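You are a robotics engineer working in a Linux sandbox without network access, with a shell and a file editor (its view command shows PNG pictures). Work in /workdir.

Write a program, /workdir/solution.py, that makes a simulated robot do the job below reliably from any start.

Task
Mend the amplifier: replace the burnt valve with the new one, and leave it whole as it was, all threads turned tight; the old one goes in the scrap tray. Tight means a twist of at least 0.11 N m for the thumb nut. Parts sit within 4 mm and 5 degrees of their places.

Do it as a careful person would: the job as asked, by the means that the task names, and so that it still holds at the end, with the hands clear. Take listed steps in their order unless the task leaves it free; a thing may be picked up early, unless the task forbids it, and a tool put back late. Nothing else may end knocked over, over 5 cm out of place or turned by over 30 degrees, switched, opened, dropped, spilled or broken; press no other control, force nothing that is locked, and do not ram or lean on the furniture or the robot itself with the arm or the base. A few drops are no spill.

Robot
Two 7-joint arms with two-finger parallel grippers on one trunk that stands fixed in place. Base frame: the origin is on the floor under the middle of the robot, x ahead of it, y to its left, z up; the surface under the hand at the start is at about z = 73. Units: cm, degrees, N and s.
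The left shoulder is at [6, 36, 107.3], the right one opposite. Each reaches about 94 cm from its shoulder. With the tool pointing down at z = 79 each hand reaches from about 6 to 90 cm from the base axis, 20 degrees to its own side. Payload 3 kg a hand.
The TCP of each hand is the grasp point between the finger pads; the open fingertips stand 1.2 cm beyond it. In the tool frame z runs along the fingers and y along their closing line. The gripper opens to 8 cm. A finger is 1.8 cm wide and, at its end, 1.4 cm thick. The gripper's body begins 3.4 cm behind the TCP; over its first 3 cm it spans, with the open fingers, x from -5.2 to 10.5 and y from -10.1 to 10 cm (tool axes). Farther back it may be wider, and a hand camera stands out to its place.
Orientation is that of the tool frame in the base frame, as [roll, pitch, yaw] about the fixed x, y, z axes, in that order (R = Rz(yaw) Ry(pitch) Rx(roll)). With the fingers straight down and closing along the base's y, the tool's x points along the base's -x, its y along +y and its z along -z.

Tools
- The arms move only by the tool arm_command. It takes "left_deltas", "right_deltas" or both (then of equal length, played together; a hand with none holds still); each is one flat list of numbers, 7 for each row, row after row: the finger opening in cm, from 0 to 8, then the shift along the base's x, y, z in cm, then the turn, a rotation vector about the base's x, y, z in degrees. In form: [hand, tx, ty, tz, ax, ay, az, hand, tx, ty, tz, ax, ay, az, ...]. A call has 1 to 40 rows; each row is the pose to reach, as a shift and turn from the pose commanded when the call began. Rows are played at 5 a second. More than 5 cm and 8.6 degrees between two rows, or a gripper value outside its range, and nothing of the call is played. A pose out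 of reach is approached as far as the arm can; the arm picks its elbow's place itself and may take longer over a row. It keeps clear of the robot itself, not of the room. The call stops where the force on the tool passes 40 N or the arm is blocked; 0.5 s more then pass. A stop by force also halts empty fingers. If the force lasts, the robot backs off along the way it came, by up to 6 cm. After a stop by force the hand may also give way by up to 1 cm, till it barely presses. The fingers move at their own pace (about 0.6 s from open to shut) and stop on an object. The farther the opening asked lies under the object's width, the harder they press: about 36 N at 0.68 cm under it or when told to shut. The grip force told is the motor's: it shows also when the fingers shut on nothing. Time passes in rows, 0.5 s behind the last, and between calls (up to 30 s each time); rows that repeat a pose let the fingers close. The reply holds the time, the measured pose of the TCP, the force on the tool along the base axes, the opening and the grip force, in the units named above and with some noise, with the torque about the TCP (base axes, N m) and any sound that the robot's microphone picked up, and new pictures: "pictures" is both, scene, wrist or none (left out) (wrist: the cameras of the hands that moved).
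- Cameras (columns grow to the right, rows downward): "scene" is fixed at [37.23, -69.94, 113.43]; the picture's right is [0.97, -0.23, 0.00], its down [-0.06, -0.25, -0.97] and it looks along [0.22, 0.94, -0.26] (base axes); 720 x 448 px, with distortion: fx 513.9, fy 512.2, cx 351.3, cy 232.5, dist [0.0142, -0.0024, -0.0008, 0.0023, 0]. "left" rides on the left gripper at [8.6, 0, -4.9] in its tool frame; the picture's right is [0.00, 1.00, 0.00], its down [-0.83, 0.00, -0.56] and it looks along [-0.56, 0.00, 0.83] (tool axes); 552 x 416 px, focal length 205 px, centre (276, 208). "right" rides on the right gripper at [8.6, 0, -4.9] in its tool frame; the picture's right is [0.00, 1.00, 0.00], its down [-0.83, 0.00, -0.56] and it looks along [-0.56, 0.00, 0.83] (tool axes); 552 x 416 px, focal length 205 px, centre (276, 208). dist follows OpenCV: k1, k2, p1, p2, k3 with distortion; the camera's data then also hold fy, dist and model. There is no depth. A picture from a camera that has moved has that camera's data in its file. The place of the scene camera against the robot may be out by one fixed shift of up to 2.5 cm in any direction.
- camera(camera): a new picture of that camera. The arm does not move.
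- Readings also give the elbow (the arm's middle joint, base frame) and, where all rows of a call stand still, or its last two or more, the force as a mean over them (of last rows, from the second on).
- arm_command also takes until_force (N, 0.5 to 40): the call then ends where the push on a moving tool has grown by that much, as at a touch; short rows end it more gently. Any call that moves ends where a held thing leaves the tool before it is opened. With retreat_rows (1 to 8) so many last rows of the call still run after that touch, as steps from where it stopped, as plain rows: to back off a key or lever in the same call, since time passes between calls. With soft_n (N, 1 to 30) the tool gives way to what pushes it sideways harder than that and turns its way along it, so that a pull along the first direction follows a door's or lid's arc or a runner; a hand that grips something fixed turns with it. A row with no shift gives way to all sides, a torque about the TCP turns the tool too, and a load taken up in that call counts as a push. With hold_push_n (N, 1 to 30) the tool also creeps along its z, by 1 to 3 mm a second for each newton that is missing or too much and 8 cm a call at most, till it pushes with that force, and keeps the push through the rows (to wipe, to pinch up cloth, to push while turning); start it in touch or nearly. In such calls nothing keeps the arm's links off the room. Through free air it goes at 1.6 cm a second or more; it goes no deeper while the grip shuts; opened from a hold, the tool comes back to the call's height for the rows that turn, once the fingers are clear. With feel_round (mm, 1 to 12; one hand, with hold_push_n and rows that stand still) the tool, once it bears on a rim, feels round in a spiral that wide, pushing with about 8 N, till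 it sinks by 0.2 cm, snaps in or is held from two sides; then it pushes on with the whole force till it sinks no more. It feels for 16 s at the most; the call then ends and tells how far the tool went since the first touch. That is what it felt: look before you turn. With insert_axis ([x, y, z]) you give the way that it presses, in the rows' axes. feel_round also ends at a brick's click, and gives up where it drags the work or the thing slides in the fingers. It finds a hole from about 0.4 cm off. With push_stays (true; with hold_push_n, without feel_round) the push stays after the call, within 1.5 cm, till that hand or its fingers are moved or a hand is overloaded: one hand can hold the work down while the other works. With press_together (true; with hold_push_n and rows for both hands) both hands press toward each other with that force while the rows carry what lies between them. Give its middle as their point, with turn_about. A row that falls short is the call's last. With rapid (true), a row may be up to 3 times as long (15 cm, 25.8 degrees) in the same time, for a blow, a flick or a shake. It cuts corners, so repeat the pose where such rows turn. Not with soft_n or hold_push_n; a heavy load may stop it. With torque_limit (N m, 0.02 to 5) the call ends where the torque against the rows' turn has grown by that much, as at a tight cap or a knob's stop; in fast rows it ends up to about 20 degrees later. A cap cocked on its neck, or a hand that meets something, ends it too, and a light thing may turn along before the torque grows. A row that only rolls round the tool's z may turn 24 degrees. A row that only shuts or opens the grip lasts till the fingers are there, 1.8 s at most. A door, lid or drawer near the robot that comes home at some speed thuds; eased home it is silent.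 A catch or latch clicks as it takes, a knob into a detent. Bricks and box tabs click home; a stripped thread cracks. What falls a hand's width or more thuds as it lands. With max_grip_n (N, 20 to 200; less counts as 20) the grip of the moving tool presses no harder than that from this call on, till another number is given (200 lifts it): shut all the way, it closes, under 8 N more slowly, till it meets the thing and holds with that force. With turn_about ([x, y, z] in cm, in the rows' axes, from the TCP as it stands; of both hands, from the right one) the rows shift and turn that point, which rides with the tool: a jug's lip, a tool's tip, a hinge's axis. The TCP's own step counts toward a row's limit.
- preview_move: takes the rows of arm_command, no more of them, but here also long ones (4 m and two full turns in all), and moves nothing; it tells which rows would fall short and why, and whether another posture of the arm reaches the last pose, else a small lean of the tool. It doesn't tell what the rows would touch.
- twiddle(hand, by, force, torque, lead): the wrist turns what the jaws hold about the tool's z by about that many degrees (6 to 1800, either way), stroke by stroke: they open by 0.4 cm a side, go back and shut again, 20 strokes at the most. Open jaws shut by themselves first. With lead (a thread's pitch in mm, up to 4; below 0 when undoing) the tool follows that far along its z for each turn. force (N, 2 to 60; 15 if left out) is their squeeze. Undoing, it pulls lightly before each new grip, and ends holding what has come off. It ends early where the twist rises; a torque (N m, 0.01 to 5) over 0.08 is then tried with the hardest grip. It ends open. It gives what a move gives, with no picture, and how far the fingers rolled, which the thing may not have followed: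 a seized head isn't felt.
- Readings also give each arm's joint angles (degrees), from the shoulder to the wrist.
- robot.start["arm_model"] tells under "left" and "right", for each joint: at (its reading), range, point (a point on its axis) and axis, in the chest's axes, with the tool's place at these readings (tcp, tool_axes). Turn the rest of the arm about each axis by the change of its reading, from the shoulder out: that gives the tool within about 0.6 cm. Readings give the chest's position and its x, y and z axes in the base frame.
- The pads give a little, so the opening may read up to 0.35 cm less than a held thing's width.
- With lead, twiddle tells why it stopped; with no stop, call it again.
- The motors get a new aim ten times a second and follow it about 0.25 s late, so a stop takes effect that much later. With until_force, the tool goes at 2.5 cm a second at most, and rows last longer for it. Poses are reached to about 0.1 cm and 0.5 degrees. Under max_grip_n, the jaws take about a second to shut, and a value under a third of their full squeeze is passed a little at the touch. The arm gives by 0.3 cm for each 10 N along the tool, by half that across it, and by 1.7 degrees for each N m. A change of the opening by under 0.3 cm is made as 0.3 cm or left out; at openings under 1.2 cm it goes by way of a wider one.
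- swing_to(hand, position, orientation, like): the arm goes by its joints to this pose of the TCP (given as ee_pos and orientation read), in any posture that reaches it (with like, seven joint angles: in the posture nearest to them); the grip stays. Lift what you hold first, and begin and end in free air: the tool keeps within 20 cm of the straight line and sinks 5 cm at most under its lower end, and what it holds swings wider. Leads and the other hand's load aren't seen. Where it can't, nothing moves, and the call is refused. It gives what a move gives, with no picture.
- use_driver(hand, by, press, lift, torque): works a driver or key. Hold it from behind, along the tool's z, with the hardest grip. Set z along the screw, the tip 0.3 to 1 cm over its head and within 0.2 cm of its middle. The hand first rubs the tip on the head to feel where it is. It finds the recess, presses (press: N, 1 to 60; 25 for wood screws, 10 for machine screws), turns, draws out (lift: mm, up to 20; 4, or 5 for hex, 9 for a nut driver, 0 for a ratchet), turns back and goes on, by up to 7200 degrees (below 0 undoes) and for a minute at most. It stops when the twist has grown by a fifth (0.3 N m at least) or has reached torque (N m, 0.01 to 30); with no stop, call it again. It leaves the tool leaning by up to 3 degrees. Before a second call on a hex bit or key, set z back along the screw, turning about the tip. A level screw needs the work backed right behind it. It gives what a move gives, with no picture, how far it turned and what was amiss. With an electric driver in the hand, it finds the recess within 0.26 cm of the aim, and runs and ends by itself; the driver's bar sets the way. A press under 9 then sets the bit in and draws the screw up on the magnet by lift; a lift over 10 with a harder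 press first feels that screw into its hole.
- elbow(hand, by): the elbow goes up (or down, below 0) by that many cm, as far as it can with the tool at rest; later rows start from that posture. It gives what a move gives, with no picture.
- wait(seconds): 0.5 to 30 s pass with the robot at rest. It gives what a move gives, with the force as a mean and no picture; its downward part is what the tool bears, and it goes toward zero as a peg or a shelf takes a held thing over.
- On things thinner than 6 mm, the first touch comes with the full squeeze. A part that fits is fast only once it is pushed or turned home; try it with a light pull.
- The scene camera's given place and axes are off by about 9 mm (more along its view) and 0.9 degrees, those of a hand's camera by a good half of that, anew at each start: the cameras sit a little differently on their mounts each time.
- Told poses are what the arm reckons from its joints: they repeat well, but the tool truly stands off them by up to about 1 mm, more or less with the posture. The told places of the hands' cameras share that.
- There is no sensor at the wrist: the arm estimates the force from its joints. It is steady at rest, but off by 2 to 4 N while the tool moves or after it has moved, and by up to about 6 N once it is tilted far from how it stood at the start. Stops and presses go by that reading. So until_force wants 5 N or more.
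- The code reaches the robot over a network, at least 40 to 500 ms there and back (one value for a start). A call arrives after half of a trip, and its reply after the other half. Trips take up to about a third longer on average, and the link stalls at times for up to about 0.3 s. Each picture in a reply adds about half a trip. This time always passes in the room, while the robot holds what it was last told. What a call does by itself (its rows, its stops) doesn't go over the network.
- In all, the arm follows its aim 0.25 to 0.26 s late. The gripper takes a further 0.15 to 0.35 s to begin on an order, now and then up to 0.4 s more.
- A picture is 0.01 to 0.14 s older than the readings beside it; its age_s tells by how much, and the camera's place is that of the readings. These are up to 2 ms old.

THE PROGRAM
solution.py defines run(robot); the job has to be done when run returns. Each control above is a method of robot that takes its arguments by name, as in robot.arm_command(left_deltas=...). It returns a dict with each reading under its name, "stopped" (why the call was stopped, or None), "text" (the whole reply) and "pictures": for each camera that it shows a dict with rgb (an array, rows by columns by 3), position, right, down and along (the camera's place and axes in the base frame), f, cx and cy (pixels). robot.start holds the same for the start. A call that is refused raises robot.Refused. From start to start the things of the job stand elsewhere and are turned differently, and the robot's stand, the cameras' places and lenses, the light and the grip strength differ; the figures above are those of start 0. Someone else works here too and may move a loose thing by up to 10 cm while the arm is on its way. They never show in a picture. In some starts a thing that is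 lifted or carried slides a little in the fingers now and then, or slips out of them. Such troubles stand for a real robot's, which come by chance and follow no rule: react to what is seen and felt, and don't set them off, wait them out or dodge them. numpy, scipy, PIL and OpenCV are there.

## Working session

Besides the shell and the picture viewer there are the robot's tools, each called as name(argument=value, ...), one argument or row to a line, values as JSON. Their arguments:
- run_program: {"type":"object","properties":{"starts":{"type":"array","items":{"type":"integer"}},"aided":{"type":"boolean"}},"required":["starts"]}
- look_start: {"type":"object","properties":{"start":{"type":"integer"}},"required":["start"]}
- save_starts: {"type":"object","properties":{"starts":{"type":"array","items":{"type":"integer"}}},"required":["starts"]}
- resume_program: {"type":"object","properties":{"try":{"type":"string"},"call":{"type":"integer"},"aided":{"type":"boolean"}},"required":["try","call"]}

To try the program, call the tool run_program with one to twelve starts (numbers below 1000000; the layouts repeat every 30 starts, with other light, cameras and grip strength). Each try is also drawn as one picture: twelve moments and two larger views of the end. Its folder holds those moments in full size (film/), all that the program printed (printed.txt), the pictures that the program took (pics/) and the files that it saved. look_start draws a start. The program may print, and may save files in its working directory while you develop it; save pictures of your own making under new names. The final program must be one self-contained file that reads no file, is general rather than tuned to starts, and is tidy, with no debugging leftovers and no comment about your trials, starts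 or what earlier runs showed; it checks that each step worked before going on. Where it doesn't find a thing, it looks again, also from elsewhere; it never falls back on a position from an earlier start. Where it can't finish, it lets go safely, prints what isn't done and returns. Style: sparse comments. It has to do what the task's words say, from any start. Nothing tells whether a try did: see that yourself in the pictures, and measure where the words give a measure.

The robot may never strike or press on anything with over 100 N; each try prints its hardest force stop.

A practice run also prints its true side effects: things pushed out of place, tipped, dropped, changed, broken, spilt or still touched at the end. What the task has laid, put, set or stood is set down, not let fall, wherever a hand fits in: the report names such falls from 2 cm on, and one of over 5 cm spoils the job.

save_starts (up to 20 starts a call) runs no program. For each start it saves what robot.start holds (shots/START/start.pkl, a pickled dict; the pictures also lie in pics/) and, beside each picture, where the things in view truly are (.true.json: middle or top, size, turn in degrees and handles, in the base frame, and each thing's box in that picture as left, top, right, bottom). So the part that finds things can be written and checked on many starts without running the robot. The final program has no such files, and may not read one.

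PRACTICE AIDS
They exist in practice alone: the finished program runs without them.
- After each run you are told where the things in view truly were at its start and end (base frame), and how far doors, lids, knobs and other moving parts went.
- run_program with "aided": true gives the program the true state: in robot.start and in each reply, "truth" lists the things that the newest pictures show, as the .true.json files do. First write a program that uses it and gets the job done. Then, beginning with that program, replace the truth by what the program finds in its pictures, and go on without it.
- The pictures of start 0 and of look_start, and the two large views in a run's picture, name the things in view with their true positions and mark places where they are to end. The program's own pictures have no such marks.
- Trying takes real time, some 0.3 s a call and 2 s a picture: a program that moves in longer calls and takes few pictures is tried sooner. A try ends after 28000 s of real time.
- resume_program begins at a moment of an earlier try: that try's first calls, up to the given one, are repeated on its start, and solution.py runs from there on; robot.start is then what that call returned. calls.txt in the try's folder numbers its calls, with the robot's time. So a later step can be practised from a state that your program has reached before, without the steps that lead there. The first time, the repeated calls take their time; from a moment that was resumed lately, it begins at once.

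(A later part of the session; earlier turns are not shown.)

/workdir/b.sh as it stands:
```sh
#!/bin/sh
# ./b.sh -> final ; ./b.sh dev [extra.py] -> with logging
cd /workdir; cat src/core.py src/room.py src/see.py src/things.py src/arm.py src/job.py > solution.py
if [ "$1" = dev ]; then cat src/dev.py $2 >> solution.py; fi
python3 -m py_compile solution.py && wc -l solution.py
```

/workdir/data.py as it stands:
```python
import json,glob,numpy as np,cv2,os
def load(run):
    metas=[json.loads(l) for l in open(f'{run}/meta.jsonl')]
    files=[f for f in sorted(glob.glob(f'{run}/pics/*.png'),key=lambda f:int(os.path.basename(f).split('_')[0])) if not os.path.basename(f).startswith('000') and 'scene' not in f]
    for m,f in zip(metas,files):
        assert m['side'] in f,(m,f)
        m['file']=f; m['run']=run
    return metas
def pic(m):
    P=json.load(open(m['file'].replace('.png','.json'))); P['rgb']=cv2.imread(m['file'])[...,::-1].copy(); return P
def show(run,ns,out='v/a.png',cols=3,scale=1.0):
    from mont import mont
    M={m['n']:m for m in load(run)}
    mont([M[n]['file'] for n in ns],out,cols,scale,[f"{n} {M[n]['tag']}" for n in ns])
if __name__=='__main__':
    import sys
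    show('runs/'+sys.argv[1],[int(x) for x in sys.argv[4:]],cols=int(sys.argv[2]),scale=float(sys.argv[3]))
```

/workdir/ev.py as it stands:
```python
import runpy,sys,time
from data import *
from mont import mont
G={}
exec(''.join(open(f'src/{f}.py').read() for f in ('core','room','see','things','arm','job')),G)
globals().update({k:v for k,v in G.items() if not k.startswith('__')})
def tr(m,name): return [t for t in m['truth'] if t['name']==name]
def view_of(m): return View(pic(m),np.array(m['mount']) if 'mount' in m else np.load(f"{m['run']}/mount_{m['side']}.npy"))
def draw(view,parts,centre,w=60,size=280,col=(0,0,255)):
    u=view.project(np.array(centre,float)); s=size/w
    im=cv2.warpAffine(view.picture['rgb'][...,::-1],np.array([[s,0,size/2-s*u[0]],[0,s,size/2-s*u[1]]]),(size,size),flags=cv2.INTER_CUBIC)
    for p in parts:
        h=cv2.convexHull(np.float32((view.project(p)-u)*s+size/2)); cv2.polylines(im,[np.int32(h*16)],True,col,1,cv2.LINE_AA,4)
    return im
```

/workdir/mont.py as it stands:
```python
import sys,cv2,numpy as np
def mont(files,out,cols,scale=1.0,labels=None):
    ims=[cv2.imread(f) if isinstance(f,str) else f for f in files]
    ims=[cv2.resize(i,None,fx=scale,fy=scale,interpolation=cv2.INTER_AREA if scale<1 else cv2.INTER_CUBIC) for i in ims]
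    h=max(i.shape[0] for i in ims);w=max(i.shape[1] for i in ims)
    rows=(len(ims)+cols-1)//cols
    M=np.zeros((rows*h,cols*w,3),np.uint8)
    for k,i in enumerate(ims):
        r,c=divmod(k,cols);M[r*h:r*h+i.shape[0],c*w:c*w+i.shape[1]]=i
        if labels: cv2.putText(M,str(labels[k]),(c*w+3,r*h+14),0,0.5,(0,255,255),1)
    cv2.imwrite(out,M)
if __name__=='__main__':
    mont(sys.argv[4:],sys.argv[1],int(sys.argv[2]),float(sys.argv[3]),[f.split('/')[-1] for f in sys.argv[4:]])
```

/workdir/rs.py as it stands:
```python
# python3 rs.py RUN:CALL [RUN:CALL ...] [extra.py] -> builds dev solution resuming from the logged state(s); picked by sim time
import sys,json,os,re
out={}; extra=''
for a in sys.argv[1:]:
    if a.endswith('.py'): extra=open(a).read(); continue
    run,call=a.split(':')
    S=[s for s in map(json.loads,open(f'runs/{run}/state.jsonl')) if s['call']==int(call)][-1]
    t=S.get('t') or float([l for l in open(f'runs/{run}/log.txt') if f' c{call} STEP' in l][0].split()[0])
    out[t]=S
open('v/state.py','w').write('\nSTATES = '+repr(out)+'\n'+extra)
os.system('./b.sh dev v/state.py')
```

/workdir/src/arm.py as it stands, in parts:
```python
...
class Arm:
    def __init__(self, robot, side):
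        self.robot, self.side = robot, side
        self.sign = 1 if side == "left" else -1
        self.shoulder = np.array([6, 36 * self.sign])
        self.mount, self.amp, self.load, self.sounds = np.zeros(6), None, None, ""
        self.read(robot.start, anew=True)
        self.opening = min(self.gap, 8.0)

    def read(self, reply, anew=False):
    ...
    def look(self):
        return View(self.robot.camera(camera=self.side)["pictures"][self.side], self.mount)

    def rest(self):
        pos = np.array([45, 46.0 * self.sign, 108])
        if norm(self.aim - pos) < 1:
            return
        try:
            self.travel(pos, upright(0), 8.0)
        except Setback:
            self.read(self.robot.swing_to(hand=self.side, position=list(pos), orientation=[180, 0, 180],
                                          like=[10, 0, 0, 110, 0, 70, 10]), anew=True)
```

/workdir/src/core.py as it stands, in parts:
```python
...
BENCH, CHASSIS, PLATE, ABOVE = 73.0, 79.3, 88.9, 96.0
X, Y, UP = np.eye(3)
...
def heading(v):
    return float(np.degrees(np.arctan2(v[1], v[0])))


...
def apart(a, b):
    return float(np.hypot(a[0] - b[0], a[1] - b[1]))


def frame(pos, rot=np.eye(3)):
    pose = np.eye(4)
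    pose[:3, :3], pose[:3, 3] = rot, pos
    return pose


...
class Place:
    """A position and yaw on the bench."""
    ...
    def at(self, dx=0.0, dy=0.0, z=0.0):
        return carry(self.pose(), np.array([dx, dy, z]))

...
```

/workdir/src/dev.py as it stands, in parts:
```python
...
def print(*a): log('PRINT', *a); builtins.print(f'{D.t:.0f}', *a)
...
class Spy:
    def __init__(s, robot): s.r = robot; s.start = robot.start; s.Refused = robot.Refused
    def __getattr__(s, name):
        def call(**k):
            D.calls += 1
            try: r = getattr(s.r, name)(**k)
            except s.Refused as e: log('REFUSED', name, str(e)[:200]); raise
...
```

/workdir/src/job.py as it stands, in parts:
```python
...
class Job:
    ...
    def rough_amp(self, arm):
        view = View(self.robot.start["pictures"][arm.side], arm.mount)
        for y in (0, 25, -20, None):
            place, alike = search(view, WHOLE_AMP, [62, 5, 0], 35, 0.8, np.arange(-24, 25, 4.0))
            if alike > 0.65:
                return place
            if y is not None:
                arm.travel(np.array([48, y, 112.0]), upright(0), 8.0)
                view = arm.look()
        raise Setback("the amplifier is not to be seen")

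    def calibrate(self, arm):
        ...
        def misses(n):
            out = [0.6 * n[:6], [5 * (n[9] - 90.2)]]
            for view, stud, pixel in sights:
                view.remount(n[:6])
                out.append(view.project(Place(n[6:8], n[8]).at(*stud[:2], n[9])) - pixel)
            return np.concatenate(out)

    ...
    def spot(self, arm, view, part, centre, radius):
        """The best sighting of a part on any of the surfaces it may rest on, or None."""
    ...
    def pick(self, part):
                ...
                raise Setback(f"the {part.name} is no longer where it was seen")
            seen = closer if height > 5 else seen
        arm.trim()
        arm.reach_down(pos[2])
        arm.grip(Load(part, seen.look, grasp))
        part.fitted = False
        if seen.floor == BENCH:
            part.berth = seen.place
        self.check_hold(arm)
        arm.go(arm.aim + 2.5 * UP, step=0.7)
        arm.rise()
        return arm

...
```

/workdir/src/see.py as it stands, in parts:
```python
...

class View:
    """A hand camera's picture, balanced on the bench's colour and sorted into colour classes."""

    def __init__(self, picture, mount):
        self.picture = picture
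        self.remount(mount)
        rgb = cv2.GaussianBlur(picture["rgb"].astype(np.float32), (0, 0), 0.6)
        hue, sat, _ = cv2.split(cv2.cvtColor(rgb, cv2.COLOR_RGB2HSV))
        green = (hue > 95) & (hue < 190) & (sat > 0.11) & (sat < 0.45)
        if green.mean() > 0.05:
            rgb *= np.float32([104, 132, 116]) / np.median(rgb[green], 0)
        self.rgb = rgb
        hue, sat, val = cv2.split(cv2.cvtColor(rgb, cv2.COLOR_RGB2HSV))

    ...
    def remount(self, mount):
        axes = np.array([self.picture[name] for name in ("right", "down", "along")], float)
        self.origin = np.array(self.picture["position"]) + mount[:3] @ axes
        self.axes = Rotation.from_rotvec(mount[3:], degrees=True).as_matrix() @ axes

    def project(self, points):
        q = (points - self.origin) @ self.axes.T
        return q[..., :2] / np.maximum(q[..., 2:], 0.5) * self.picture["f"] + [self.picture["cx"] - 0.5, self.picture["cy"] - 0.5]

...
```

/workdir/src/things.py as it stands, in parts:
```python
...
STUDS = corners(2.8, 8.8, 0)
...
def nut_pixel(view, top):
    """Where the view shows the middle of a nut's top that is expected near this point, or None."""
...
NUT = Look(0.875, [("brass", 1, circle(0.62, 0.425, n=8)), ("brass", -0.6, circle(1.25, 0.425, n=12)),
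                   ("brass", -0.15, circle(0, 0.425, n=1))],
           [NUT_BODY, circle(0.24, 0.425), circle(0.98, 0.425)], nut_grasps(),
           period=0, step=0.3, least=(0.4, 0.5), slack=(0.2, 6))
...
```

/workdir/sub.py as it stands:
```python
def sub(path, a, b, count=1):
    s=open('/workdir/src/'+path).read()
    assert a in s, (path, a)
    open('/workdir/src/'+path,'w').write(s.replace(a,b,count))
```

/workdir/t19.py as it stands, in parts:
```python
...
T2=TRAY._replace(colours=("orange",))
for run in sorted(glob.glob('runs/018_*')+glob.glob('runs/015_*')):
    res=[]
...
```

```bash
cd /workdir; tail -n +9 runs/021_start0/log.txt | cut -c1-170
```

```text
   549 c239 STEP 9 new valve
   556 c242   #5 check_amp [-0.02, 0.0] -0.3 alike 0.76
   562 c245   #6 find right VALVE [45.53, -5.29, 74.55] yaw 124.9 share 0.59 | err [-0.07, -0.09] z 74.5 yaw 46.0 tilt 92
   562 c246    preview every row is in reach ['every row is in reach', 'pictures', 'stopped', 'text', 'truth']
   567 c249   #7 again VALVE [45.5, -5.13, 74.55] yaw 125.2 share 0.54 | err [-0.1, 0.07] z 74.5 yaw 46.0 tilt 92
   569 c251   #8 again VALVE [45.61, -5.09, 74.55] yaw 125.5 share 0.39 | err [0.01, 0.11] z 74.5 yaw 46.0 tilt 92
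   574 c254   grip right new valve 3.52 [46.72, -6.82, 74.55] ([-2.1, 0.0, 1.6], 0.0)
   581 c259    preview every row is in reach 
   581 c259   #9 berth [41.6, -5.1] 0.0
   589 c262    stop right [39.5, -5.09, 74.52] the force on the tool changed by as much as was asked; the commanded p
   596 c267   #10 find right VALVE [41.82, -6.01, 74.55] yaw 341.9 share 0.65 | err [0.02, -0.11] z 74.5 yaw -97.0 tilt 92
   600 c271   #11 again VALVE [41.92, -6.09, 74.55] yaw 341.5 share 0.63 | err [0.12, -0.19] z 74.5 yaw -97.0 tilt 92
   601 c273   #12 again VALVE [42.09, -6.22, 74.55] yaw 341.3 share 0.55 | err [0.29, -0.32] z 74.5 yaw -97.0 tilt 92
   606 c276   grip right new valve 3.08 [39.96, -5.4, 74.57] handy
   627 c285   grip left new valve 2.85 [44.98, -0.03, 102.02] ([0.0, 0.0, 6.6], 0.0)
   646 c294    stop left [58.55, 4.25, 85.92] the force on the tool changed by as much as was asked; the commanded p
   651 c298   grip left new valve 2.85 [58.56, 4.28, 85.65] ([0.0, 0.0, 6.6], 0.0)
   653 c299    ['heard: snap']
   653 c299    stop left [58.51, 4.29, 85.51] the force on the tool changed by as much as was asked; the commanded p
   657 c302 STEP 10 valve damper
   662 c305   #13 check_amp [-0.04, 0.02] -0.5 alike 0.74
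   664 c307   #14 find left DAMPER [42.53, 38.76, 74.5] yaw -0.2 share 1.00 | err [0.03, -0.14] z 73.7 yaw 0.0 tilt 0
   667 c311   #15 again DAMPER [42.57, 38.79, 74.5] yaw -0.1 share 0.89 | err [0.07, -0.11] z 73.7 yaw 0.0 tilt 0
   669 c313   #16 again DAMPER [42.55, 38.8, 74.5] yaw -0.1 share 0.94 | err [0.05, -0.1] z 73.7 yaw 0.0 tilt 0
   674 c316   grip left valve damper 3.93 [42.57, 38.76, 74.43] handy
   674 c317   #17 hold  pose [0.0, 0.0, -0.1] 0.0 now ([-0.03, -0.12, -0.04], -0.0) | true [0.07, 0.04, 0.63] tilt 0
   682 c321   #18 hold SLID pose [-0.04, 0.17, -0.1] 0.6 now ([-0.07, 0.06, -0.05], 0.5) | true [0.15, 0.0, 0.63] tilt 0
   690 c325    stop left [58.51, 7.12, 88.0] the force on the tool changed by as much as was asked; the commanded p
   693 c328   #19 again DAMPER [58.56, 7.05, 88.0] yaw -90.2 share 0.96 | err [0.06, -0.15] z 87.3 yaw -90.0 tilt 0
   693 c328 STEP 11 valve cage
   698 c331   #20 check_amp [-0.06, 0.0] -0.5 alike 0.75
   700 c333   #21 find left CAGE [57.63, 37.81, 82.7] yaw -90.1 share 0.87 | err [-0.07, -0.19] z 79.3 yaw -90.0 tilt 0
   705 c337   #22 again CAGE [57.66, 37.82, 82.7] yaw -90.1 share 0.95 | err [-0.04, -0.18] z 79.3 yaw -90.0 tilt 0
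   706 c339   #23 again none
   706 c339 PRINT Setback: the valve cage is no longer where it was seen
   716 c345   #24 check_amp [-0.04, 0.0] -0.5 alike 0.74
   719 c347   #25 find left CAGE [52.35, 35.42, 82.7] yaw -91.9 share 0.86 | err [0.05, -0.18] z 79.3 yaw -92.0 tilt 0
   724 c351   #26 again CAGE [52.34, 35.43, 82.7] yaw -91.8 share 0.99 | err [0.04, -0.17] z 79.3 yaw -92.0 tilt 0
   725 c353   #27 again CAGE [52.33, 35.44, 82.7] yaw -91.9 share 0.93 | err [0.03, -0.16] z 79.3 yaw -92.0 tilt 0
   729 c355   grip left valve cage 0.92 [52.34, 35.47, 85.23] handy
   729 c356   #28 hold  pose [0.0, 0.0, 2.5] 0.0 now ([-0.03, 0.01, 2.56], 0.0) | true [0.12, -0.05, 5.93] tilt 0
   737 c360   #29 hold  pose [0.0, 0.0, 2.5] 0.0 now ([-0.0, 0.02, 2.56], -0.1) | true [0.07, -0.05, 5.84] tilt 0
   746 c363    stop left [58.63, 8.92, 91.43] the force on the tool changed by as much as was asked; the commanded p
   749 c366   #30 again CAGE [58.67, 8.9, 88.9] yaw -90.3 share 0.94 | err [-0.03, -0.1] z 85.5 yaw -90.0 tilt 0
   749 c366 STEP 12 thumb nut
   753 c368   #31 check_amp [0.13, -0.02] -0.3 alike 0.76
   755 c370   #32 find left ANY_NUT [42.9, 22.79, 73.8] yaw 0.0 share 0.96 | err [0.4, 0.09] z 73.6 yaw 169.0 tilt 0
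   765 c377   #34 inspect 0 NUT [42.55, 22.59, 73.88] yaw 0.0 share 0.75 | err [0.05, -0.11] z 73.6 yaw 169.0 tilt 0
   770 c382   #35 again NUT [42.56, 22.59, 73.88] yaw 0.0 share 0.95 | err [0.06, -0.11] z 73.6 yaw 169.0 tilt 0
   771 c384   #36 again NUT [42.57, 22.57, 73.88] yaw 0.0 share 0.98 | err [0.07, -0.13] z 73.6 yaw 169.0 tilt 0
   776 c387   grip left thumb nut 1.84 [42.57, 22.59, 74.39] handy
   776 c388   #37 hold  pose [0.0, 0.0, 0.54] 0.0 now ([-0.03, -0.06, 0.5], 0.4) | true [0.13, 0.03, 0.69] tilt 0
   786 c393   #38 hold  pose [0.0, 0.0, 0.54] 0.0 now ([0.07, -0.06, 0.61], 0.8) | true [0.15, -0.02, 0.78] tilt 0
   790 c396    stop left [55.77, 17.69, 91.29] the force on the tool changed by as much as was asked; the commanded p
   799 c397    stop left [55.79, 17.98, 90.8] it sank and bears again, or is held from two sides; the commanded pose
   880 c412    stop left [55.69, 17.84, 90.27] he twist at the wrist rose to the torque asked for
   880 c412    twiddle fingers rolled: 2.0; strokes: 2; stopped: the twist at the wrist rose to the torque asked for [55.69, 17.84, 90.27]
   882 c414 PRINT Setback: a thumb nut has not run down its stud
   890 c419   #40 check_amp [0.06, -0.01] -0.2 alike 0.76
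   977 c436    stop left [55.77, 17.72, 90.3] he twist at the wrist rose to the torque asked for
   977 c436    twiddle fingers rolled: 22.0; strokes: 2; stopped: the twist at the wrist rose to the torque asked for [55.77, 17.72, 90.3]
   979 c438 STEP 13 thumb nut
   981 c440   #42 check_amp [0.01, 0.07] 0.1 alike 0.75
   984 c442   #43 find left ANY_NUT [42.61, 28.04, 73.8] yaw 0.0 share 1.00 | err [0.01, -0.16] z 73.6 yaw 146.0 tilt 0
   992 c449   #45 inspect 0 NUT [42.66, 28.14, 73.88] yaw 0.0 share 0.78 | err [0.06, -0.06] z 73.6 yaw 146.0 tilt 0
   997 c454   #46 again NUT [42.61, 28.11, 73.88] yaw 0.0 share 0.94 | err [0.01, -0.09] z 73.6 yaw 146.0 tilt 0
   998 c456   #47 again NUT [42.62, 28.1, 73.88] yaw 0.0 share 0.98 | err [0.02, -0.1] z 73.6 yaw 146.0 tilt 0
  1004 c459   grip left thumb nut 1.89 [42.67, 28.07, 74.41] handy
  1004 c460   #48 hold  pose [0.0, 0.0, 0.54] 0.0 now ([0.07, -0.06, 0.5], 0.0) | true [0.21, -0.03, 0.71] tilt 0
  1013 c465   #49 hold  pose [0.0, 0.0, 0.54] 0.0 now ([0.17, -0.06, 0.53], 0.5) | true [0.16, -0.05, 0.69] tilt 0
  1018 c468    stop left [61.43, 17.67, 91.3] the force on the tool changed by as much as was asked; the commanded p
  1022 c469    stop left [61.34, 18.09, 90.75] it sank and bears again, or is held from two sides; the commanded pose
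  1104 c484    stop left [61.17, 17.88, 90.34] he twist at the wrist rose to the torque asked for
  1104 c484    twiddle fingers rolled: 2.0; strokes: 2; stopped: the twist at the wrist rose to the torque asked for [61.17, 17.88, 90.34]
  1105 c486 PRINT Setback: a thumb nut has not run down its stud
  1113 c491   #51 check_amp [-0.13, -0.06] 0.7 alike 0.76
  1200 c508    stop left [61.39, 17.67, 90.36] he twist at the wrist rose to the torque asked for
  1200 c508    twiddle fingers rolled: 2.0; strokes: 2; stopped: the twist at the wrist rose to the torque asked for [61.39, 17.67, 90.36]
  1201 c510 STEP 14 thumb nut
  1208 c513   #53 check_amp [0.0, -0.06] 0.3 alike 0.78
  1210 c515   #54 find right ANY_NUT [40.77, 1.2, 73.8] yaw 0.0 share 1.00 | err [-0.23, -0.3] z 73.6 yaw 151.0 tilt 0
  1221 c522   #56 inspect 0 NUT [40.97, 1.45, 73.88] yaw 0.0 share 0.80 | err [-0.03, -0.05] z 73.6 yaw 151.0 tilt 0
  1227 c527   #57 again NUT [40.99, 1.43, 73.88] yaw 0.0 share 0.97 | err [-0.01, -0.07] z 73.6 yaw 151.0 tilt 0
  1228 c529   #58 again NUT [41.01, 1.42, 73.88] yaw 0.0 share 0.99 | err [0.01, -0.08] z 73.6 yaw 151.0 tilt 0
  1232 c531   grip right thumb nut 1.84 [40.95, 1.41, 74.43] handy
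  1232 c532   #59 hold  pose [0.0, 0.0, 0.54] 0.0 now ([-0.26, -0.08, 0.67], 1.6) | true [-0.1, 0.03, 0.73] tilt 1
  1242 c537   #60 hold SLID pose [0.15, 0.14, 0.41] -0.8 now ([-0.1, 0.05, 0.54], 0.7) | true [-0.07, 0.0, 0.75] tilt 1
  1242 c537 PRINT Setback: a thumb nut has slid in the fingers
  1248 c541   #61 hold  pose [0.15, 0.14, 0.41] -0.8 now ([-0.24, 0.07, 0.59], 1.6) | true [-0.08, -0.01, 0.74] tilt 1
  1253 c545   #62 berth [41.1, 0.0] 0.0
  1260 c548    stop right [41.25, 0.1, 74.38] the force on the tool changed by as much as was asked; the commanded p
  1267 c553   #63 check_amp [-0.06, -0.06] 0.6 alike 0.77
  1269 c555   #64 find right ANY_NUT [41.13, -0.14, 73.8] yaw 0.0 share 1.00 | err [-0.17, -0.34] z 73.6 yaw 152.0 tilt 0
  1280 c562   #66 inspect 0 NUT [41.33, 0.06, 73.88] yaw 0.0 share 0.78 | err [0.03, -0.14] z 73.6 yaw 152.0 tilt 0
  1286 c567   #67 again NUT [41.34, 0.04, 73.88] yaw 0.0 share 0.94 | err [0.04, -0.16] z 73.6 yaw 152.0 tilt 0
  1287 c569   #68 again NUT [41.36, 0.08, 73.88] yaw 0.0 share 0.99 | err [0.06, -0.12] z 73.6 yaw 152.0 tilt 0
  1292 c572   grip right thumb nut 1.84 [41.41, 0.08, 74.49] handy
  1292 c573   #69 hold  pose [0.0, 0.0, 0.54] 0.0 now ([-0.11, -0.09, 0.66], 1.0) | true [-0.01, 0.02, 0.79] tilt 2
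  1301 c578   #70 hold  pose [0.0, 0.0, 0.54] 0.0 now ([-0.04, 0.06, 0.57], 0.5) | true [-0.06, 0.01, 0.84] tilt 2
  1305 c580    stop right [55.71, 0.19, 90.85] the force on the tool changed by as much as was asked; the commanded p
  1387 c595    stop right [55.68, 0.21, 90.31] he twist at the wrist rose to the torque asked for
  1387 c595    twiddle fingers rolled: 2.0; strokes: 2; stopped: the twist at the wrist rose to the torque asked for [55.68, 0.21, 90.31]
  1388 c597 STEP 15 thumb nut
  1390 c599   #72 check_amp [-0.15, -0.15] 0.3 alike 0.79
  1392 c601   #73 find right ANY_NUT [42.2, 6.96, 73.8] yaw 0.0 share 1.00 | err [-0.3, -0.14] z 73.6 yaw 98.0 tilt 0
  1402 c608   #75 inspect 0 NUT [42.5, 7.06, 73.88] yaw 0.0 share 0.80 | err [0.0, -0.04] z 73.6 yaw 98.0 tilt 0
  1409 c613   #76 again NUT [42.49, 7.02, 73.88] yaw 0.0 share 0.98 | err [-0.01, -0.08] z 73.6 yaw 98.0 tilt 0
  1410 c615   #77 again NUT [42.55, 7.04, 73.88] yaw 0.0 share 0.98 | err [0.05, -0.06] z 73.6 yaw 98.0 tilt 0
  1415 c618   grip right thumb nut 1.84 [42.51, 7.01, 74.36] handy
  1415 c619   #78 hold  pose [0.0, 0.0, 0.54] 0.0 now ([-0.2, -0.07, 0.53], 1.1) | true [-0.12, 0.03, 0.66] tilt 1
  1425 c624   #79 hold SLID pose [0.14, 0.16, 0.47] 0.2 now ([-0.06, 0.08, 0.46], 1.3) | true [-0.08, -0.02, 0.67] tilt 0
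  1425 c624 PRINT Setback: a thumb nut has slid in the fingers
  1431 c628   #80 hold  pose [0.14, 0.16, 0.47] 0.2 now ([-0.13, 0.07, 0.49], 1.1) | true [-0.04, 0.0, 0.75] tilt 0
  1436 c632   #81 berth [41.1, 7.1] 0.0
  1443 c635    stop right [41.27, 7.14, 74.35] the force on the tool changed by as much as was asked; the commanded p
  1450 c640   #82 check_amp [-0.09, -0.11] 0.6 alike 0.79
  1452 c642   #83 find right ANY_NUT [41.06, 6.98, 73.8] yaw 0.0 share 1.00 | err [-0.24, -0.22] z 73.6 yaw 100.0 tilt 0
  1462 c649   #85 inspect 0 NUT [41.31, 7.08, 73.88] yaw 0.0 share 0.78 | err [0.01, -0.12] z 73.6 yaw 100.0 tilt 0
  1469 c654   #86 again NUT [41.35, 7.09, 73.88] yaw 0.0 share 0.97 | err [0.05, -0.11] z 73.6 yaw 100.0 tilt 0
  1470 c656   #87 again NUT [41.33, 7.06, 73.88] yaw 0.0 share 0.99 | err [0.03, -0.14] z 73.6 yaw 100.0 tilt 0
  1474 c658   grip right thumb nut 1.84 [41.31, 7.03, 74.41] handy
  1474 c659   #88 hold  pose [0.0, 0.0, 0.54] 0.0 now ([-0.19, -0.07, 0.58], 1.2) | true [-0.11, 0.02, 0.71] tilt 1
  1484 c664   #89 hold SLID pose [0.2, 0.17, 0.42] 0.0 now ([0.02, 0.1, 0.46], 1.2) | true [-0.06, -0.03, 0.78] tilt 0
  1484 c664 PRINT Setback: a thumb nut has slid in the fingers
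  1489 c668   #90 hold  pose [0.2, 0.17, 0.42] 0.0 now ([-0.07, 0.09, 0.5], 1.7) | true [-0.05, -0.07, 0.7] tilt 0
  1494 c672   #91 berth [41.1, 7.1] 0.0
  1502 c675    stop right [41.32, 7.09, 74.41] the force on the tool changed by as much as was asked; the commanded p
  1508 c680   #92 check_amp [-0.15, -0.17] 0.5 alike 0.78
  1510 c682   #93 find right ANY_NUT [41.12, 6.92, 73.8] yaw 0.0 share 1.00 | err [-0.28, -0.18] z 73.6 yaw 101.0 tilt 0
  1521 c689   #95 inspect 0 NUT [41.37, 7.07, 73.88] yaw 0.0 share 0.78 | err [-0.03, -0.03] z 73.6 yaw 101.0 tilt 0
  1527 c694   #96 again NUT [41.39, 7.04, 73.88] yaw 0.0 share 0.96 | err [-0.01, -0.06] z 73.6 yaw 101.0 tilt 0
  1528 c696   #97 again NUT [41.39, 7.04, 73.88] yaw 0.0 share 0.98 | err [-0.01, -0.06] z 73.6 yaw 101.0 tilt 0
  1532 c698   grip right thumb nut 1.84 [41.43, 7.03, 74.44] handy
  1532 c699   #98 hold  pose [0.0, 0.0, 0.54] 0.0 now ([-0.18, -0.1, 0.64], 1.5) | true [0.04, -0.01, 0.74] tilt 1
  1542 c704   #99 hold SLID pose [0.25, 0.14, 0.36] -0.6 now ([0.07, 0.04, 0.46], 0.9) | true [0.01, -0.01, 0.77] tilt 1
  1542 c704 PRINT Setback: a thumb nut has slid in the fingers
  1548 c708   #100 hold  pose [0.25, 0.14, 0.36] -0.6 now ([-0.04, 0.1, 0.52], 1.5) | true [-0.09, -0.03, 0.81] tilt 1
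  1553 c712   #101 berth [41.1, 7.1] 0.0
  1560 c715    stop right [41.28, 7.15, 74.39] the force on the tool changed by as much as was asked; the commanded p
  1567 c720   #102 check_amp [-0.13, -0.15] 0.5 alike 0.8
  1568 c722   #103 find right ANY_NUT [41.06, 6.9, 73.8] yaw 0.0 share 1.00 | err [-0.24, -0.3] z 73.6 yaw 102.0 tilt 0
  1579 c729   #105 inspect 0 NUT [41.26, 7.1, 73.88] yaw 0.0 share 0.78 | err [-0.04, -0.1] z 73.6 yaw 102.0 tilt 0
  1585 c734   #106 again NUT [41.25, 7.07, 73.88] yaw 0.0 share 0.97 | err [-0.05, -0.13] z 73.6 yaw 102.0 tilt 0
  1587 c736   #107 again NUT [41.34, 7.08, 73.88] yaw 0.0 share 0.99 | err [0.04, -0.12] z 73.6 yaw 102.0 tilt 0
  1592 c739   grip right thumb nut 1.84 [41.23, 7.08, 74.43] handy
  1592 c740   #108 hold  pose [0.0, 0.0, 0.54] 0.0 now ([-0.21, -0.1, 0.64], 1.3) | true [-0.07, -0.02, 0.73] tilt 0
  1601 c745   #109 hold SLID pose [0.21, 0.17, 0.4] -0.3 now ([-0.01, 0.07, 0.5], 1.0) | true [-0.12, -0.0, 0.81] tilt 0
  1601 c745 PRINT Setback: a thumb nut has slid in the fingers
  1607 c749   #110 hold  pose [0.21, 0.17, 0.4] -0.3 now ([-0.12, 0.07, 0.55], 1.7) | true [-0.09, 0.02, 0.78] tilt 0
  1612 c753   #111 berth [41.1, 7.1] 0.0
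  1619 c756    stop right [41.34, 7.1, 74.44] the force on the tool changed by as much as was asked; the commanded p
  1626 c761   #112 check_amp [-0.11, -0.14] 0.3 alike 0.79
  1628 c763   #113 find right ANY_NUT [41.12, 6.99, 73.8] yaw 0.0 share 1.00 | err [-0.28, -0.21] z 73.6 yaw 101.0 tilt 0
  1639 c770   #115 inspect 0 NUT [41.42, 7.09, 73.88] yaw 0.0 share 0.80 | err [0.02, -0.11] z 73.6 yaw 101.0 tilt 0
  1645 c775   #116 again NUT [41.45, 7.05, 73.88] yaw 0.0 share 0.97 | err [0.05, -0.15] z 73.6 yaw 101.0 tilt 0
  1646 c777   #117 again NUT [41.43, 7.07, 73.88] yaw 0.0 share 1.00 | err [0.03, -0.13] z 73.6 yaw 101.0 tilt 0
  1650 c779   grip right thumb nut 1.84 [41.44, 7.05, 74.44] handy
  1650 c780   #118 hold  pose [0.0, 0.0, 0.54] 0.0 now ([-0.12, -0.11, 0.59], 1.4) | true [-0.08, 0.01, 0.74] tilt 0
  1660 c785   #119 hold SLID pose [0.17, 0.19, 0.39] 0.2 now ([0.04, 0.09, 0.44], 1.6) | true [0.03, -0.0, 0.75] tilt 1
  1660 c785 PRINT Setback: a thumb nut has slid in the fingers
  1666 c789   #120 hold  pose [0.17, 0.19, 0.39] 0.2 now ([-0.03, 0.12, 0.5], 1.7) | true [-0.08, 0.05, 0.74] tilt 1
  1671 c793   #121 berth [41.1, 7.1] 0.0
  1678 c796    stop right [41.31, 7.07, 74.37] the force on the tool changed by as much as was asked; the commanded p
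  1685 c801   #122 check_amp [-0.15, -0.19] 0.3 alike 0.8
  1686 c803   #123 find right ANY_NUT [41.08, 6.87, 73.8] yaw 0.0 share 1.00 | err [-0.22, -0.23] z 73.6 yaw 102.0 tilt 0
  1697 c810   #125 inspect 0 NUT [41.33, 7.02, 73.88] yaw 0.0 share 0.80 | err [0.03, -0.08] z 73.6 yaw 102.0 tilt 0
  1704 c815   #126 again NUT [41.34, 7.01, 73.88] yaw 0.0 share 0.97 | err [0.04, -0.09] z 73.6 yaw 102.0 tilt 0
  1705 c817   #127 again NUT [41.35, 7.03, 73.88] yaw 0.0 share 0.99 | err [0.05, -0.07] z 73.6 yaw 102.0 tilt 0
  1710 c820   grip right thumb nut 1.84 [41.33, 7.05, 74.38] handy
  1710 c821   #128 hold  pose [0.0, 0.0, 0.54] 0.0 now ([-0.08, -0.13, 0.54], 0.8) | true [-0.09, 0.01, 0.68] tilt 0
  1720 c826   #129 hold SLID pose [0.04, 0.2, 0.44] 0.4 now ([-0.04, 0.07, 0.43], 1.2) | true [-0.04, 0.03, 0.66] tilt 0
  1720 c826 PRINT Setback: a thumb nut has slid in the fingers
  1720 c826 STEP 16
  1726 c830   #130 hold  pose [0.04, 0.2, 0.44] 0.4 now ([-0.07, 0.11, 0.45], 1.2) | true [-0.05, -0.02, 0.7] tilt 0
  1731 c834   #131 berth [41.1, 7.1] 0.0
  1738 c837    stop right [41.15, 7.03, 74.33] the force on the tool changed by as much as was asked; the commanded p
  1746 c841 PRINT Not done: turn a thumb nut tight
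  1746 c841 END cpu 27
```

```bash
cd /workdir
cat > t21.py <<'E'
from ev import *
def cam(P): return frame(P['position'],np.array([P['right'],P['down'],P['along']]).T)
for run in ('021_start0',):
  ref={}
  for m in load('runs/'+run):
    P=json.load(open(m['file'].replace('.png','.json')))
    T=inv(frame(m['pos'],m['rot']))@cam(P)
    if m['tag'].startswith('check_hold') and m['n']<92:
        print(m['n'],m['side'],m['load'],T[:3,3].round(2),Rotation.from_matrix(T[:3,:3]).as_euler('xyz',degrees=True).round(1),P.get('age_s'))
E
python3 t21.py
```

```text
17 left valve damper [ 8.58 -0.1  -4.84] [-34.2   0.   90.1] 0.047
18 left valve damper [ 8.55  0.03 -4.85] [-34.3  -0.   90. ] 0.035
28 left valve cage [ 8.5  -0.01 -4.85] [-34.3   0.   90.1] 0.049
29 left valve cage [ 8.53 -0.01 -4.85] [-34.3  -0.   90. ] 0.03
37 left thumb nut [ 8.51 -0.05 -4.87] [-34.3  -0.   90.1] 0.024
38 left thumb nut [ 8.71 -0.03 -4.84] [-34.2  -0.   90.1] 0.051
48 left thumb nut [ 8.52 -0.05 -4.86] [-34.2  -0.   90.1] 0.021
49 left thumb nut [ 8.69 -0.04 -4.89] [-34.2  -0.   90.1] 0.021
59 right thumb nut [ 8.65 -0.06 -4.91] [-34.2   0.   90.1] 0.033
60 right thumb nut [ 8.64  0.08 -4.93] [-34.3  -0.   90. ] 0.033
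61 right thumb nut [ 8.58  0.08 -4.95] [-34.2  -0.   90. ] 0.023
69 right thumb nut [ 8.67 -0.07 -4.93] [-34.2   0.   90.1] 0.021
70 right thumb nut [ 8.59  0.09 -4.93] [-34.2  -0.   90.1] 0.045
78 right thumb nut [ 8.64 -0.05 -4.97] [-34.2  -0.   90. ] 0.045
79 right thumb nut [ 8.63  0.1  -4.94] [-34.3   0.   90.1] 0.024
80 right thumb nut [ 8.59  0.09 -4.95] [-34.2   0.   90.1] 0.034
88 right thumb nut [ 8.61 -0.05 -4.92] [-34.2  -0.   90.1] 0.019
89 right thumb nut [ 8.62  0.13 -4.94] [-34.2  -0.   90.1] 0.019
90 right thumb nut [ 8.63  0.09 -4.95] [-34.2   0.   90. ] 0.052
```

```bash
cd /workdir && cat > t21.py <<'E'
from ev import *
import glob
for run in ['runs/021_start0']+sorted(glob.glob('runs/018_*')):
  for side in ('left','right'):
    A=[];b=[];info=[]
    for m in load(run):
        if m['side']!=side: continue
        P=json.load(open(m['file'].replace('.png','.json')))
        A.append(np.hstack([np.array(m['rot'])[:,:2],np.eye(3)])); b.append(np.array(P['position'])-m['pos']); info.append(m)
    x=np.linalg.lstsq(np.vstack(A),np.concatenate(b),rcond=None)[0]
    r=np.array([bb-a@x for a,bb in zip(A,b)])
    print(run,side,len(b),x.round(3),r.std(0).round(3),np.abs(r).max(0).round(2))
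    if '021' in run and side=='left':
        for m,rr in list(zip(info,r))[:30]: print('   ',m['n'],m['tag'][:20],np.round(m['pos'],2),round(heading(-np.array(m['rot'])[:,0])),rr.round(2))
print(P.keys(),{k:v for k,v in P.items()})
E
python3 t21.py
```

```text
runs/021_start0 left 42 [ 8.586e+00 -3.000e-03  2.100e-02 -9.100e-02  4.856e+00] [0.025 0.023 0.015] [0.06 0.07 0.03]
    1 check_amp<unplug<scr [58.62  8.87 96.95] 0 [-0.03 -0.04  0.01]
    5 check_amp<plug_in<at [58.53  8.81 96.95] 0 [ 0.01 -0.01  0.02]
    13 check_amp<put_back<a [58.74  8.8  97.01] 0 [0.   0.01 0.  ]
    14 find<pick<fetch [47.71 38.87 97.05] 0 [0.02 0.01 0.  ]
    15 pick<fetch<put_back [42.61 38.7  81.44] 0 [0.01 0.03 0.  ]
    16 pick<fetch<put_back [42.69 38.75 77.92] 0 [-0.03  0.02  0.  ]
    17 check_hold<pick<fetc [42.57 38.76 74.43] 0 [ 0.    0.02 -0.02]
    18 check_hold<put_back< [58.7   7.05 96.03] -90 [ 0.04  0.03 -0.01]
    19 put_back<attempt<run [58.51  7.12 94.98] -90 [-0.06 -0.05 -0.  ]
    20 check_amp<put_back<a [58.65  8.92 96.97] 0 [-0.05 -0.   -0.01]
    21 find<pick<fetch [62.59 37.93 96.98] 0 [ 0.01 -0.01 -0.01]
    22 pick<fetch<put_back [57.62 37.79 92.2 ] -90 [ 0.02 -0.01  0.  ]
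    23 pick<fetch<put_back [57.66 37.8  88.64] -90 [0.04 0.04 0.02]
    24 check_amp<put_back<a [58.57  8.89 97.03] 0 [-0.02 -0.01 -0.  ]
    25 find<pick<fetch [62.65 37.84 97.  ] 0 [-0.02 -0.01 -0.01]
    26 pick<fetch<put_back [52.3  35.46 92.18] -92 [ 0.01 -0.04  0.03]
    27 pick<fetch<put_back [52.36 35.41 88.7 ] -92 [ 0.   -0.   -0.01]
    28 check_hold<pick<fetc [52.34 35.47 85.23] -92 [-0.04 -0.   -0.01]
    29 check_hold<put_back< [ 58.64   8.86 104.04] -90 [-0.03  0.07 -0.  ]
    30 put_back<attempt<run [58.63  8.93 98.46] -90 [ 0.    0.05 -0.02]
    31 check_amp<screw_on<a [58.58  8.83 96.99] 0 [ 0.   -0.01  0.  ]
    32 find<pick<fetch [47.56 22.67 96.98] 0 [ 0.03  0.01 -0.02]
    33 inspect<pick<fetch [42.83 22.72 82.39] -105 [-0.01 -0.    0.02]
    34 inspect<pick<fetch [42.84 22.76 82.43] -45 [-0.03 -0.02  0.03]
    35 pick<fetch<screw_on [42.54 22.56 81.43] -45 [ 0.    0.   -0.02]
    36 pick<fetch<screw_on [42.52 22.55 77.9 ] -45 [-0.02  0.    0.01]
    37 check_hold<pick<fetc [42.57 22.59 74.39] -45 [ 0.   -0.01  0.01]
    38 check_hold<screw_on< [55.71 17.65 93.98] 80 [-0.   -0.01 -0.01]
    39 screw_on<attempt<run [55.69 17.82 96.01] -51 [ 0.02 -0.01 -0.01]
    40 check_amp<screw_on<a [58.55  8.93 96.94] 0 [-0.02  0.01 -0.  ]
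runs/021_start0 right 89 [ 8.593e+00  3.000e-03 -9.000e-03 -9.200e-02  4.934e+00] [0.019 0.018 0.018] [0.05 0.04 0.05]
runs/018_start0 left 31 [ 8.595e+00  6.000e-03  1.800e-02 -1.000e-01  4.858e+00] [0.018 0.023 0.019] [0.04 0.06 0.04]
runs/018_start0 right 31 [ 8.586e+00  6.000e-03 -2.100e-02 -8.600e-02  4.933e+00] [0.028 0.022 0.019] [0.07 0.06 0.03]
runs/018_start1 left 31 [ 8.594 -0.01   0.038 -0.089  4.86 ] [0.019 0.015 0.017] [0.04 0.03 0.05]
runs/018_start1 right 29 [ 8.603e+00 -4.000e-03  1.000e-03 -7.100e-02  4.924e+00] [0.025 0.019 0.012] [0.08 0.04 0.02]
runs/018_start10 left 31 [ 8.597e+00  3.000e-03  6.600e-02 -6.400e-02  4.853e+00] [0.022 0.022 0.017] [0.05 0.07 0.05]
runs/018_start10 right 30 [ 8.594e+00  5.000e-03  3.200e-02 -8.100e-02  4.927e+00] [0.022 0.026 0.018] [0.05 0.07 0.04]
runs/018_start19 left 35 [ 8.594e+00 -3.000e-03 -6.000e-03 -8.000e-02  4.864e+00] [0.017 0.025 0.016] [0.04 0.06 0.04]
runs/018_start19 right 43 [ 8.576  0.016 -0.059 -0.072  4.923] [0.121 0.027 0.015] [0.76 0.05 0.05]
dict_keys(['position', 'right', 'down', 'along', 'f', 'cx', 'cy', 'age_s']) {'position': [43.58, -22.84, 86.48], 'right': [-0.9231, 0.3845, 0.0], 'down': [0.3183, 0.7643, 0.5609], 'along': [0.2156, 0.5178, -0.8279], 'f': 205.4, 'cx': 276.0, 'cy': 208.0, 'age_s': 0.082}
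```

```bash
cd /workdir && cat > e.py <<'E'
from sub import sub
sub('see.py','''    def __init__(self, picture, mount):
        self.picture = picture
''','''    def __init__(self, picture, tcp, mount):
        self.picture, self.tcp = picture, tcp
''')
sub('see.py','''        axes = np.array([self.picture[name] for name in ("right", "down", "along")], float)
        self.origin = np.array(self.picture["position"]) + mount[:3] @ axes
''','''        """Place the camera by its mounting: its lever from the TCP and the error of its axes."""
        axes = camera_axes(self.picture)
        self.origin = self.tcp + mount[:3] @ axes
''')
sub('see.py','''class View:''','''def camera_axes(picture):
    return np.array([picture[name] for name in ("right", "down", "along")], float)


class View:''')
sub('see.py','''        return q[..., :2] / np.maximum(q[..., 2:], 0.5) * self.picture["f"] + [self.picture["cx"] - 0.5, self.picture["cy"] - 0.5]''',
'''        centre = self.picture["cx"] - 0.5, self.picture["cy"] - 0.5
        return q[..., :2] / np.maximum(q[..., 2:], 0.5) * self.picture["f"] + centre''')
sub('arm.py','''        self.mount, self.amp, self.load, self.sounds = np.zeros(6), None, None, ""
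        self.read(robot.start, anew=True)
        self.opening = min(self.gap, 8.0)
''','''        self.amp, self.load, self.sounds = None, None, ""
        picture = self.read(robot.start, anew=True)["pictures"][side]
        self.opening = min(self.gap, 8.0)
        self.mount = np.concatenate([camera_axes(picture) @ (picture["position"] - self.pos), np.zeros(3)])
        self.first_view = View(picture, self.pos, self.mount)
''')
sub('arm.py','''["pictures"][self.side], self.mount)''','''["pictures"][self.side], self.pos, self.mount)''')
sub('job.py','''        view = View(self.robot.start["pictures"][arm.side], arm.mount)
''','''        view = arm.first_view
''')
sub('job.py','''out = [0.6 * n[:6], ''','''out = [0.6 * (n[:6] - arm.mount), ''')
sub('dev.py','''    def __init__(s, robot): s.r = robot; s.start = robot.start; s.Refused = robot.Refused
''','''    def __init__(s, robot):
        s.r = robot; s.start = dict(robot.start); s.Refused = robot.Refused
        if 'STATES' in globals():
            P = dict(rgb=np.zeros((8, 8, 3), np.uint8), position=np.zeros(3), right=X, down=Y, along=UP); s.start['pictures'] = dict(left=P, right=P)
''')
s=open('ev.py').read()
s=s.replace('''def view_of(m): return View(pic(m),np.array(m['mount']) if 'mount' in m else np.load(f"{m['run']}/mount_{m['side']}.npy"))''',
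'''def view_of(m):
    P=pic(m); mt=np.array(m['mount']) if 'mount' in m else np.load(f"{m['run']}/mount_{m['side']}.npy")
    if norm(mt[:3])<4: mt=mt+np.r_[camera_axes(P)@(np.array(P['position'])-m['pos']),0,0,0]
    return View(P,np.array(m['pos']),mt)''')
open('ev.py','w').write(s)
E
python3 e.py; cat > t22.py <<'E'
from ev import *
import glob
for run in sorted(glob.glob('runs/018_*')):
  M=load(run); C=np.array(tr(M[0],'valve cage')[0]['centre']); amp=Place(C)
  for side in ('left','right'):
    ms=[m for m in M if m['side']==side and m['tag'].startswith('calib')]
    for new in (0,1):
        P=pic(ms[0]); m0=np.r_[camera_axes(P)@(np.array(P['position'])-ms[0]['pos']),0,0,0] if new else np.zeros(6)
        sights=[]
        for m in ms:
            v=View(pic(m),np.array(m['pos']) if new else np.array(pic(m)['position']),m0)
            sights+=[(v,st,px) for st in STUDS if (px:=nut_pixel(v,amp.at(*st[:2],90.2))) is not None]
        def misses(n):
            out=[0.6*(n[:6]-m0),[5*(n[9]-90.2)]]
            for v,st,px in sights:
                v.remount(n[:6]); out.append(v.project(Place(n[6:8],n[8]).at(*st[:2],n[9]))-px)
            return np.concatenate(out)
        s=least_squares(misses,[*m0,*amp.xy,0,90.2],loss='soft_l1',f_scale=0.4)
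        errs=[]
        for m in M:
            if m['side']==side and m['tag'].startswith(('unscrew','pick')):
                v=View(pic(m),np.array(m['pos']) if new else np.array(pic(m)['position']),s.x[:6])
                for t in tr(m,'thumb nut'):
                    c=np.array(t['centre'])
                    if apart(c,m['pos'])<1 and t['tilt']<3:
                        q=NUT.spot(v,c,0.7,PLATE if c[2]>80 else BENCH)
                        if q: errs.append((q.pos-c)[:2].round(2).tolist())
        print(run[9:],side,new,len(sights),'res',np.median(np.abs(s.fun[7:])).round(3),'amp',(s.x[6:8]-C[:2]).round(2),s.x[8:].round(2),(s.x[:6]-m0).round(2),errs)
E
python3 t22.py
```

```text
start0 left 0 20 res 0.14 amp [-0.01 -0.12] [-7.00e-02  9.02e+01] [ 0.51 -0.4  -0.43 -0.32 -0.49 -0.52] [[-0.04, -0.15], [-0.04, -0.11]]
start0 left 1 20 res 0.098 amp [-0.04 -0.02] [-0.12 90.2 ] [ 0.68 -0.44 -0.45 -0.24 -0.47 -0.58] [[-0.05, -0.02], [-0.03, 0.01]]
start0 right 0 22 res 0.122 amp [-0.04 -0.07] [ 0.1 90.2] [ 0.46 -0.38 -0.03  0.51  0.31  0.49] [[-0.01, -0.1], [0.04, -0.12]]
start0 right 1 22 res 0.149 amp [0.02 0.01] [5.00e-02 9.02e+01] [ 0.61 -0.4  -0.05  0.57  0.44  0.43] [[0.02, 0.02], [0.07, 0.0]]
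start1 left 0 19 res 0.095 amp [ 0.03 -0.09] [-4.000e-02  9.019e+01] [ 0.07  0.08 -0.5  -0.22  0.09 -0.31] [[-0.04, -0.18], [0.02, -0.09]]
start1 left 1 20 res 0.091 amp [-0.02 -0.  ] [-4.000e-02  9.019e+01] [ 0.21  0.05 -0.51 -0.29  0.18 -0.27] [[-0.05, -0.04], [-0.04, -0.03]]
start1 right 0 19 res 0.192 amp [-0.09 -0.11] [ 0.1 90.2] [ 0.12 -0.11  0.28  0.3  -0.01  0.48] [[-0.09, -0.13], [-0.1, -0.13]]
start1 right 1 19 res 0.079 amp [-0.08 -0.03] [8.00e-02 9.02e+01] [ 0.19 -0.13  0.28  0.35 -0.02  0.46] [[-0.06, -0.02], [-0.07, -0.08]]
start10 left 0 19 res 0.14 amp [ 0.13 -0.07] [8.00e-02 9.02e+01] [-0.23 -0.57  0.04 -0.11 -0.02  0.12] [[0.09, -0.04], [0.12, -0.02]]
start10 left 1 20 res 0.117 amp [0.07 0.  ] [5.00e-02 9.02e+01] [-0.15 -0.61  0.02 -0.09 -0.01  0.09] [[0.02, 0.02], [0.05, 0.03]]
start10 right 0 20 res 0.111 amp [ 0.02 -0.03] [ 0.14 90.2 ] [ 0.19 -0.25 -0.47 -0.15 -0.01 -0.05] [[0.01, -0.07], [-0.02, -0.07]]
start10 right 1 20 res 0.049 amp [-0.01  0.05] [2.00e-02 9.02e+01] [ 0.34 -0.28 -0.51 -0.18  0.06 -0.13] [[-0.0, 0.03], [-0.01, 0.04]]
start19 left 0 19 res 0.113 amp [0.08 0.01] [9.00e-02 9.02e+01] [-0.33 -0.5  -0.46  0.04  0.15  0.09] [[0.01, -0.01], [0.04, -0.01]]
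start19 left 1 19 res 0.077 amp [0.07 0.09] [ 0.17 90.2 ] [-0.21 -0.51 -0.45 -0.02  0.17  0.16] [[0.01, 0.1], [0.02, 0.1]]
start19 right 0 21 res 0.097 amp [-0.05 -0.04] [6.00e-02 9.02e+01] [ 0.4   0.4   1.14 -0.27 -0.13 -0.41] [[-0.06, -0.04], [-0.08, -0.07], [-0.06, -0.04], [-0.08, -0.02]]
start19 right 1 21 res 0.071 amp [-0.    0.01] [-0.  90.2] [ 0.5   0.47  1.17 -0.31 -0.08 -0.46] [[-0.03, -0.01], [-0.08, -0.02], [-0.05, 0.04], [-0.01, 0.03]]
```

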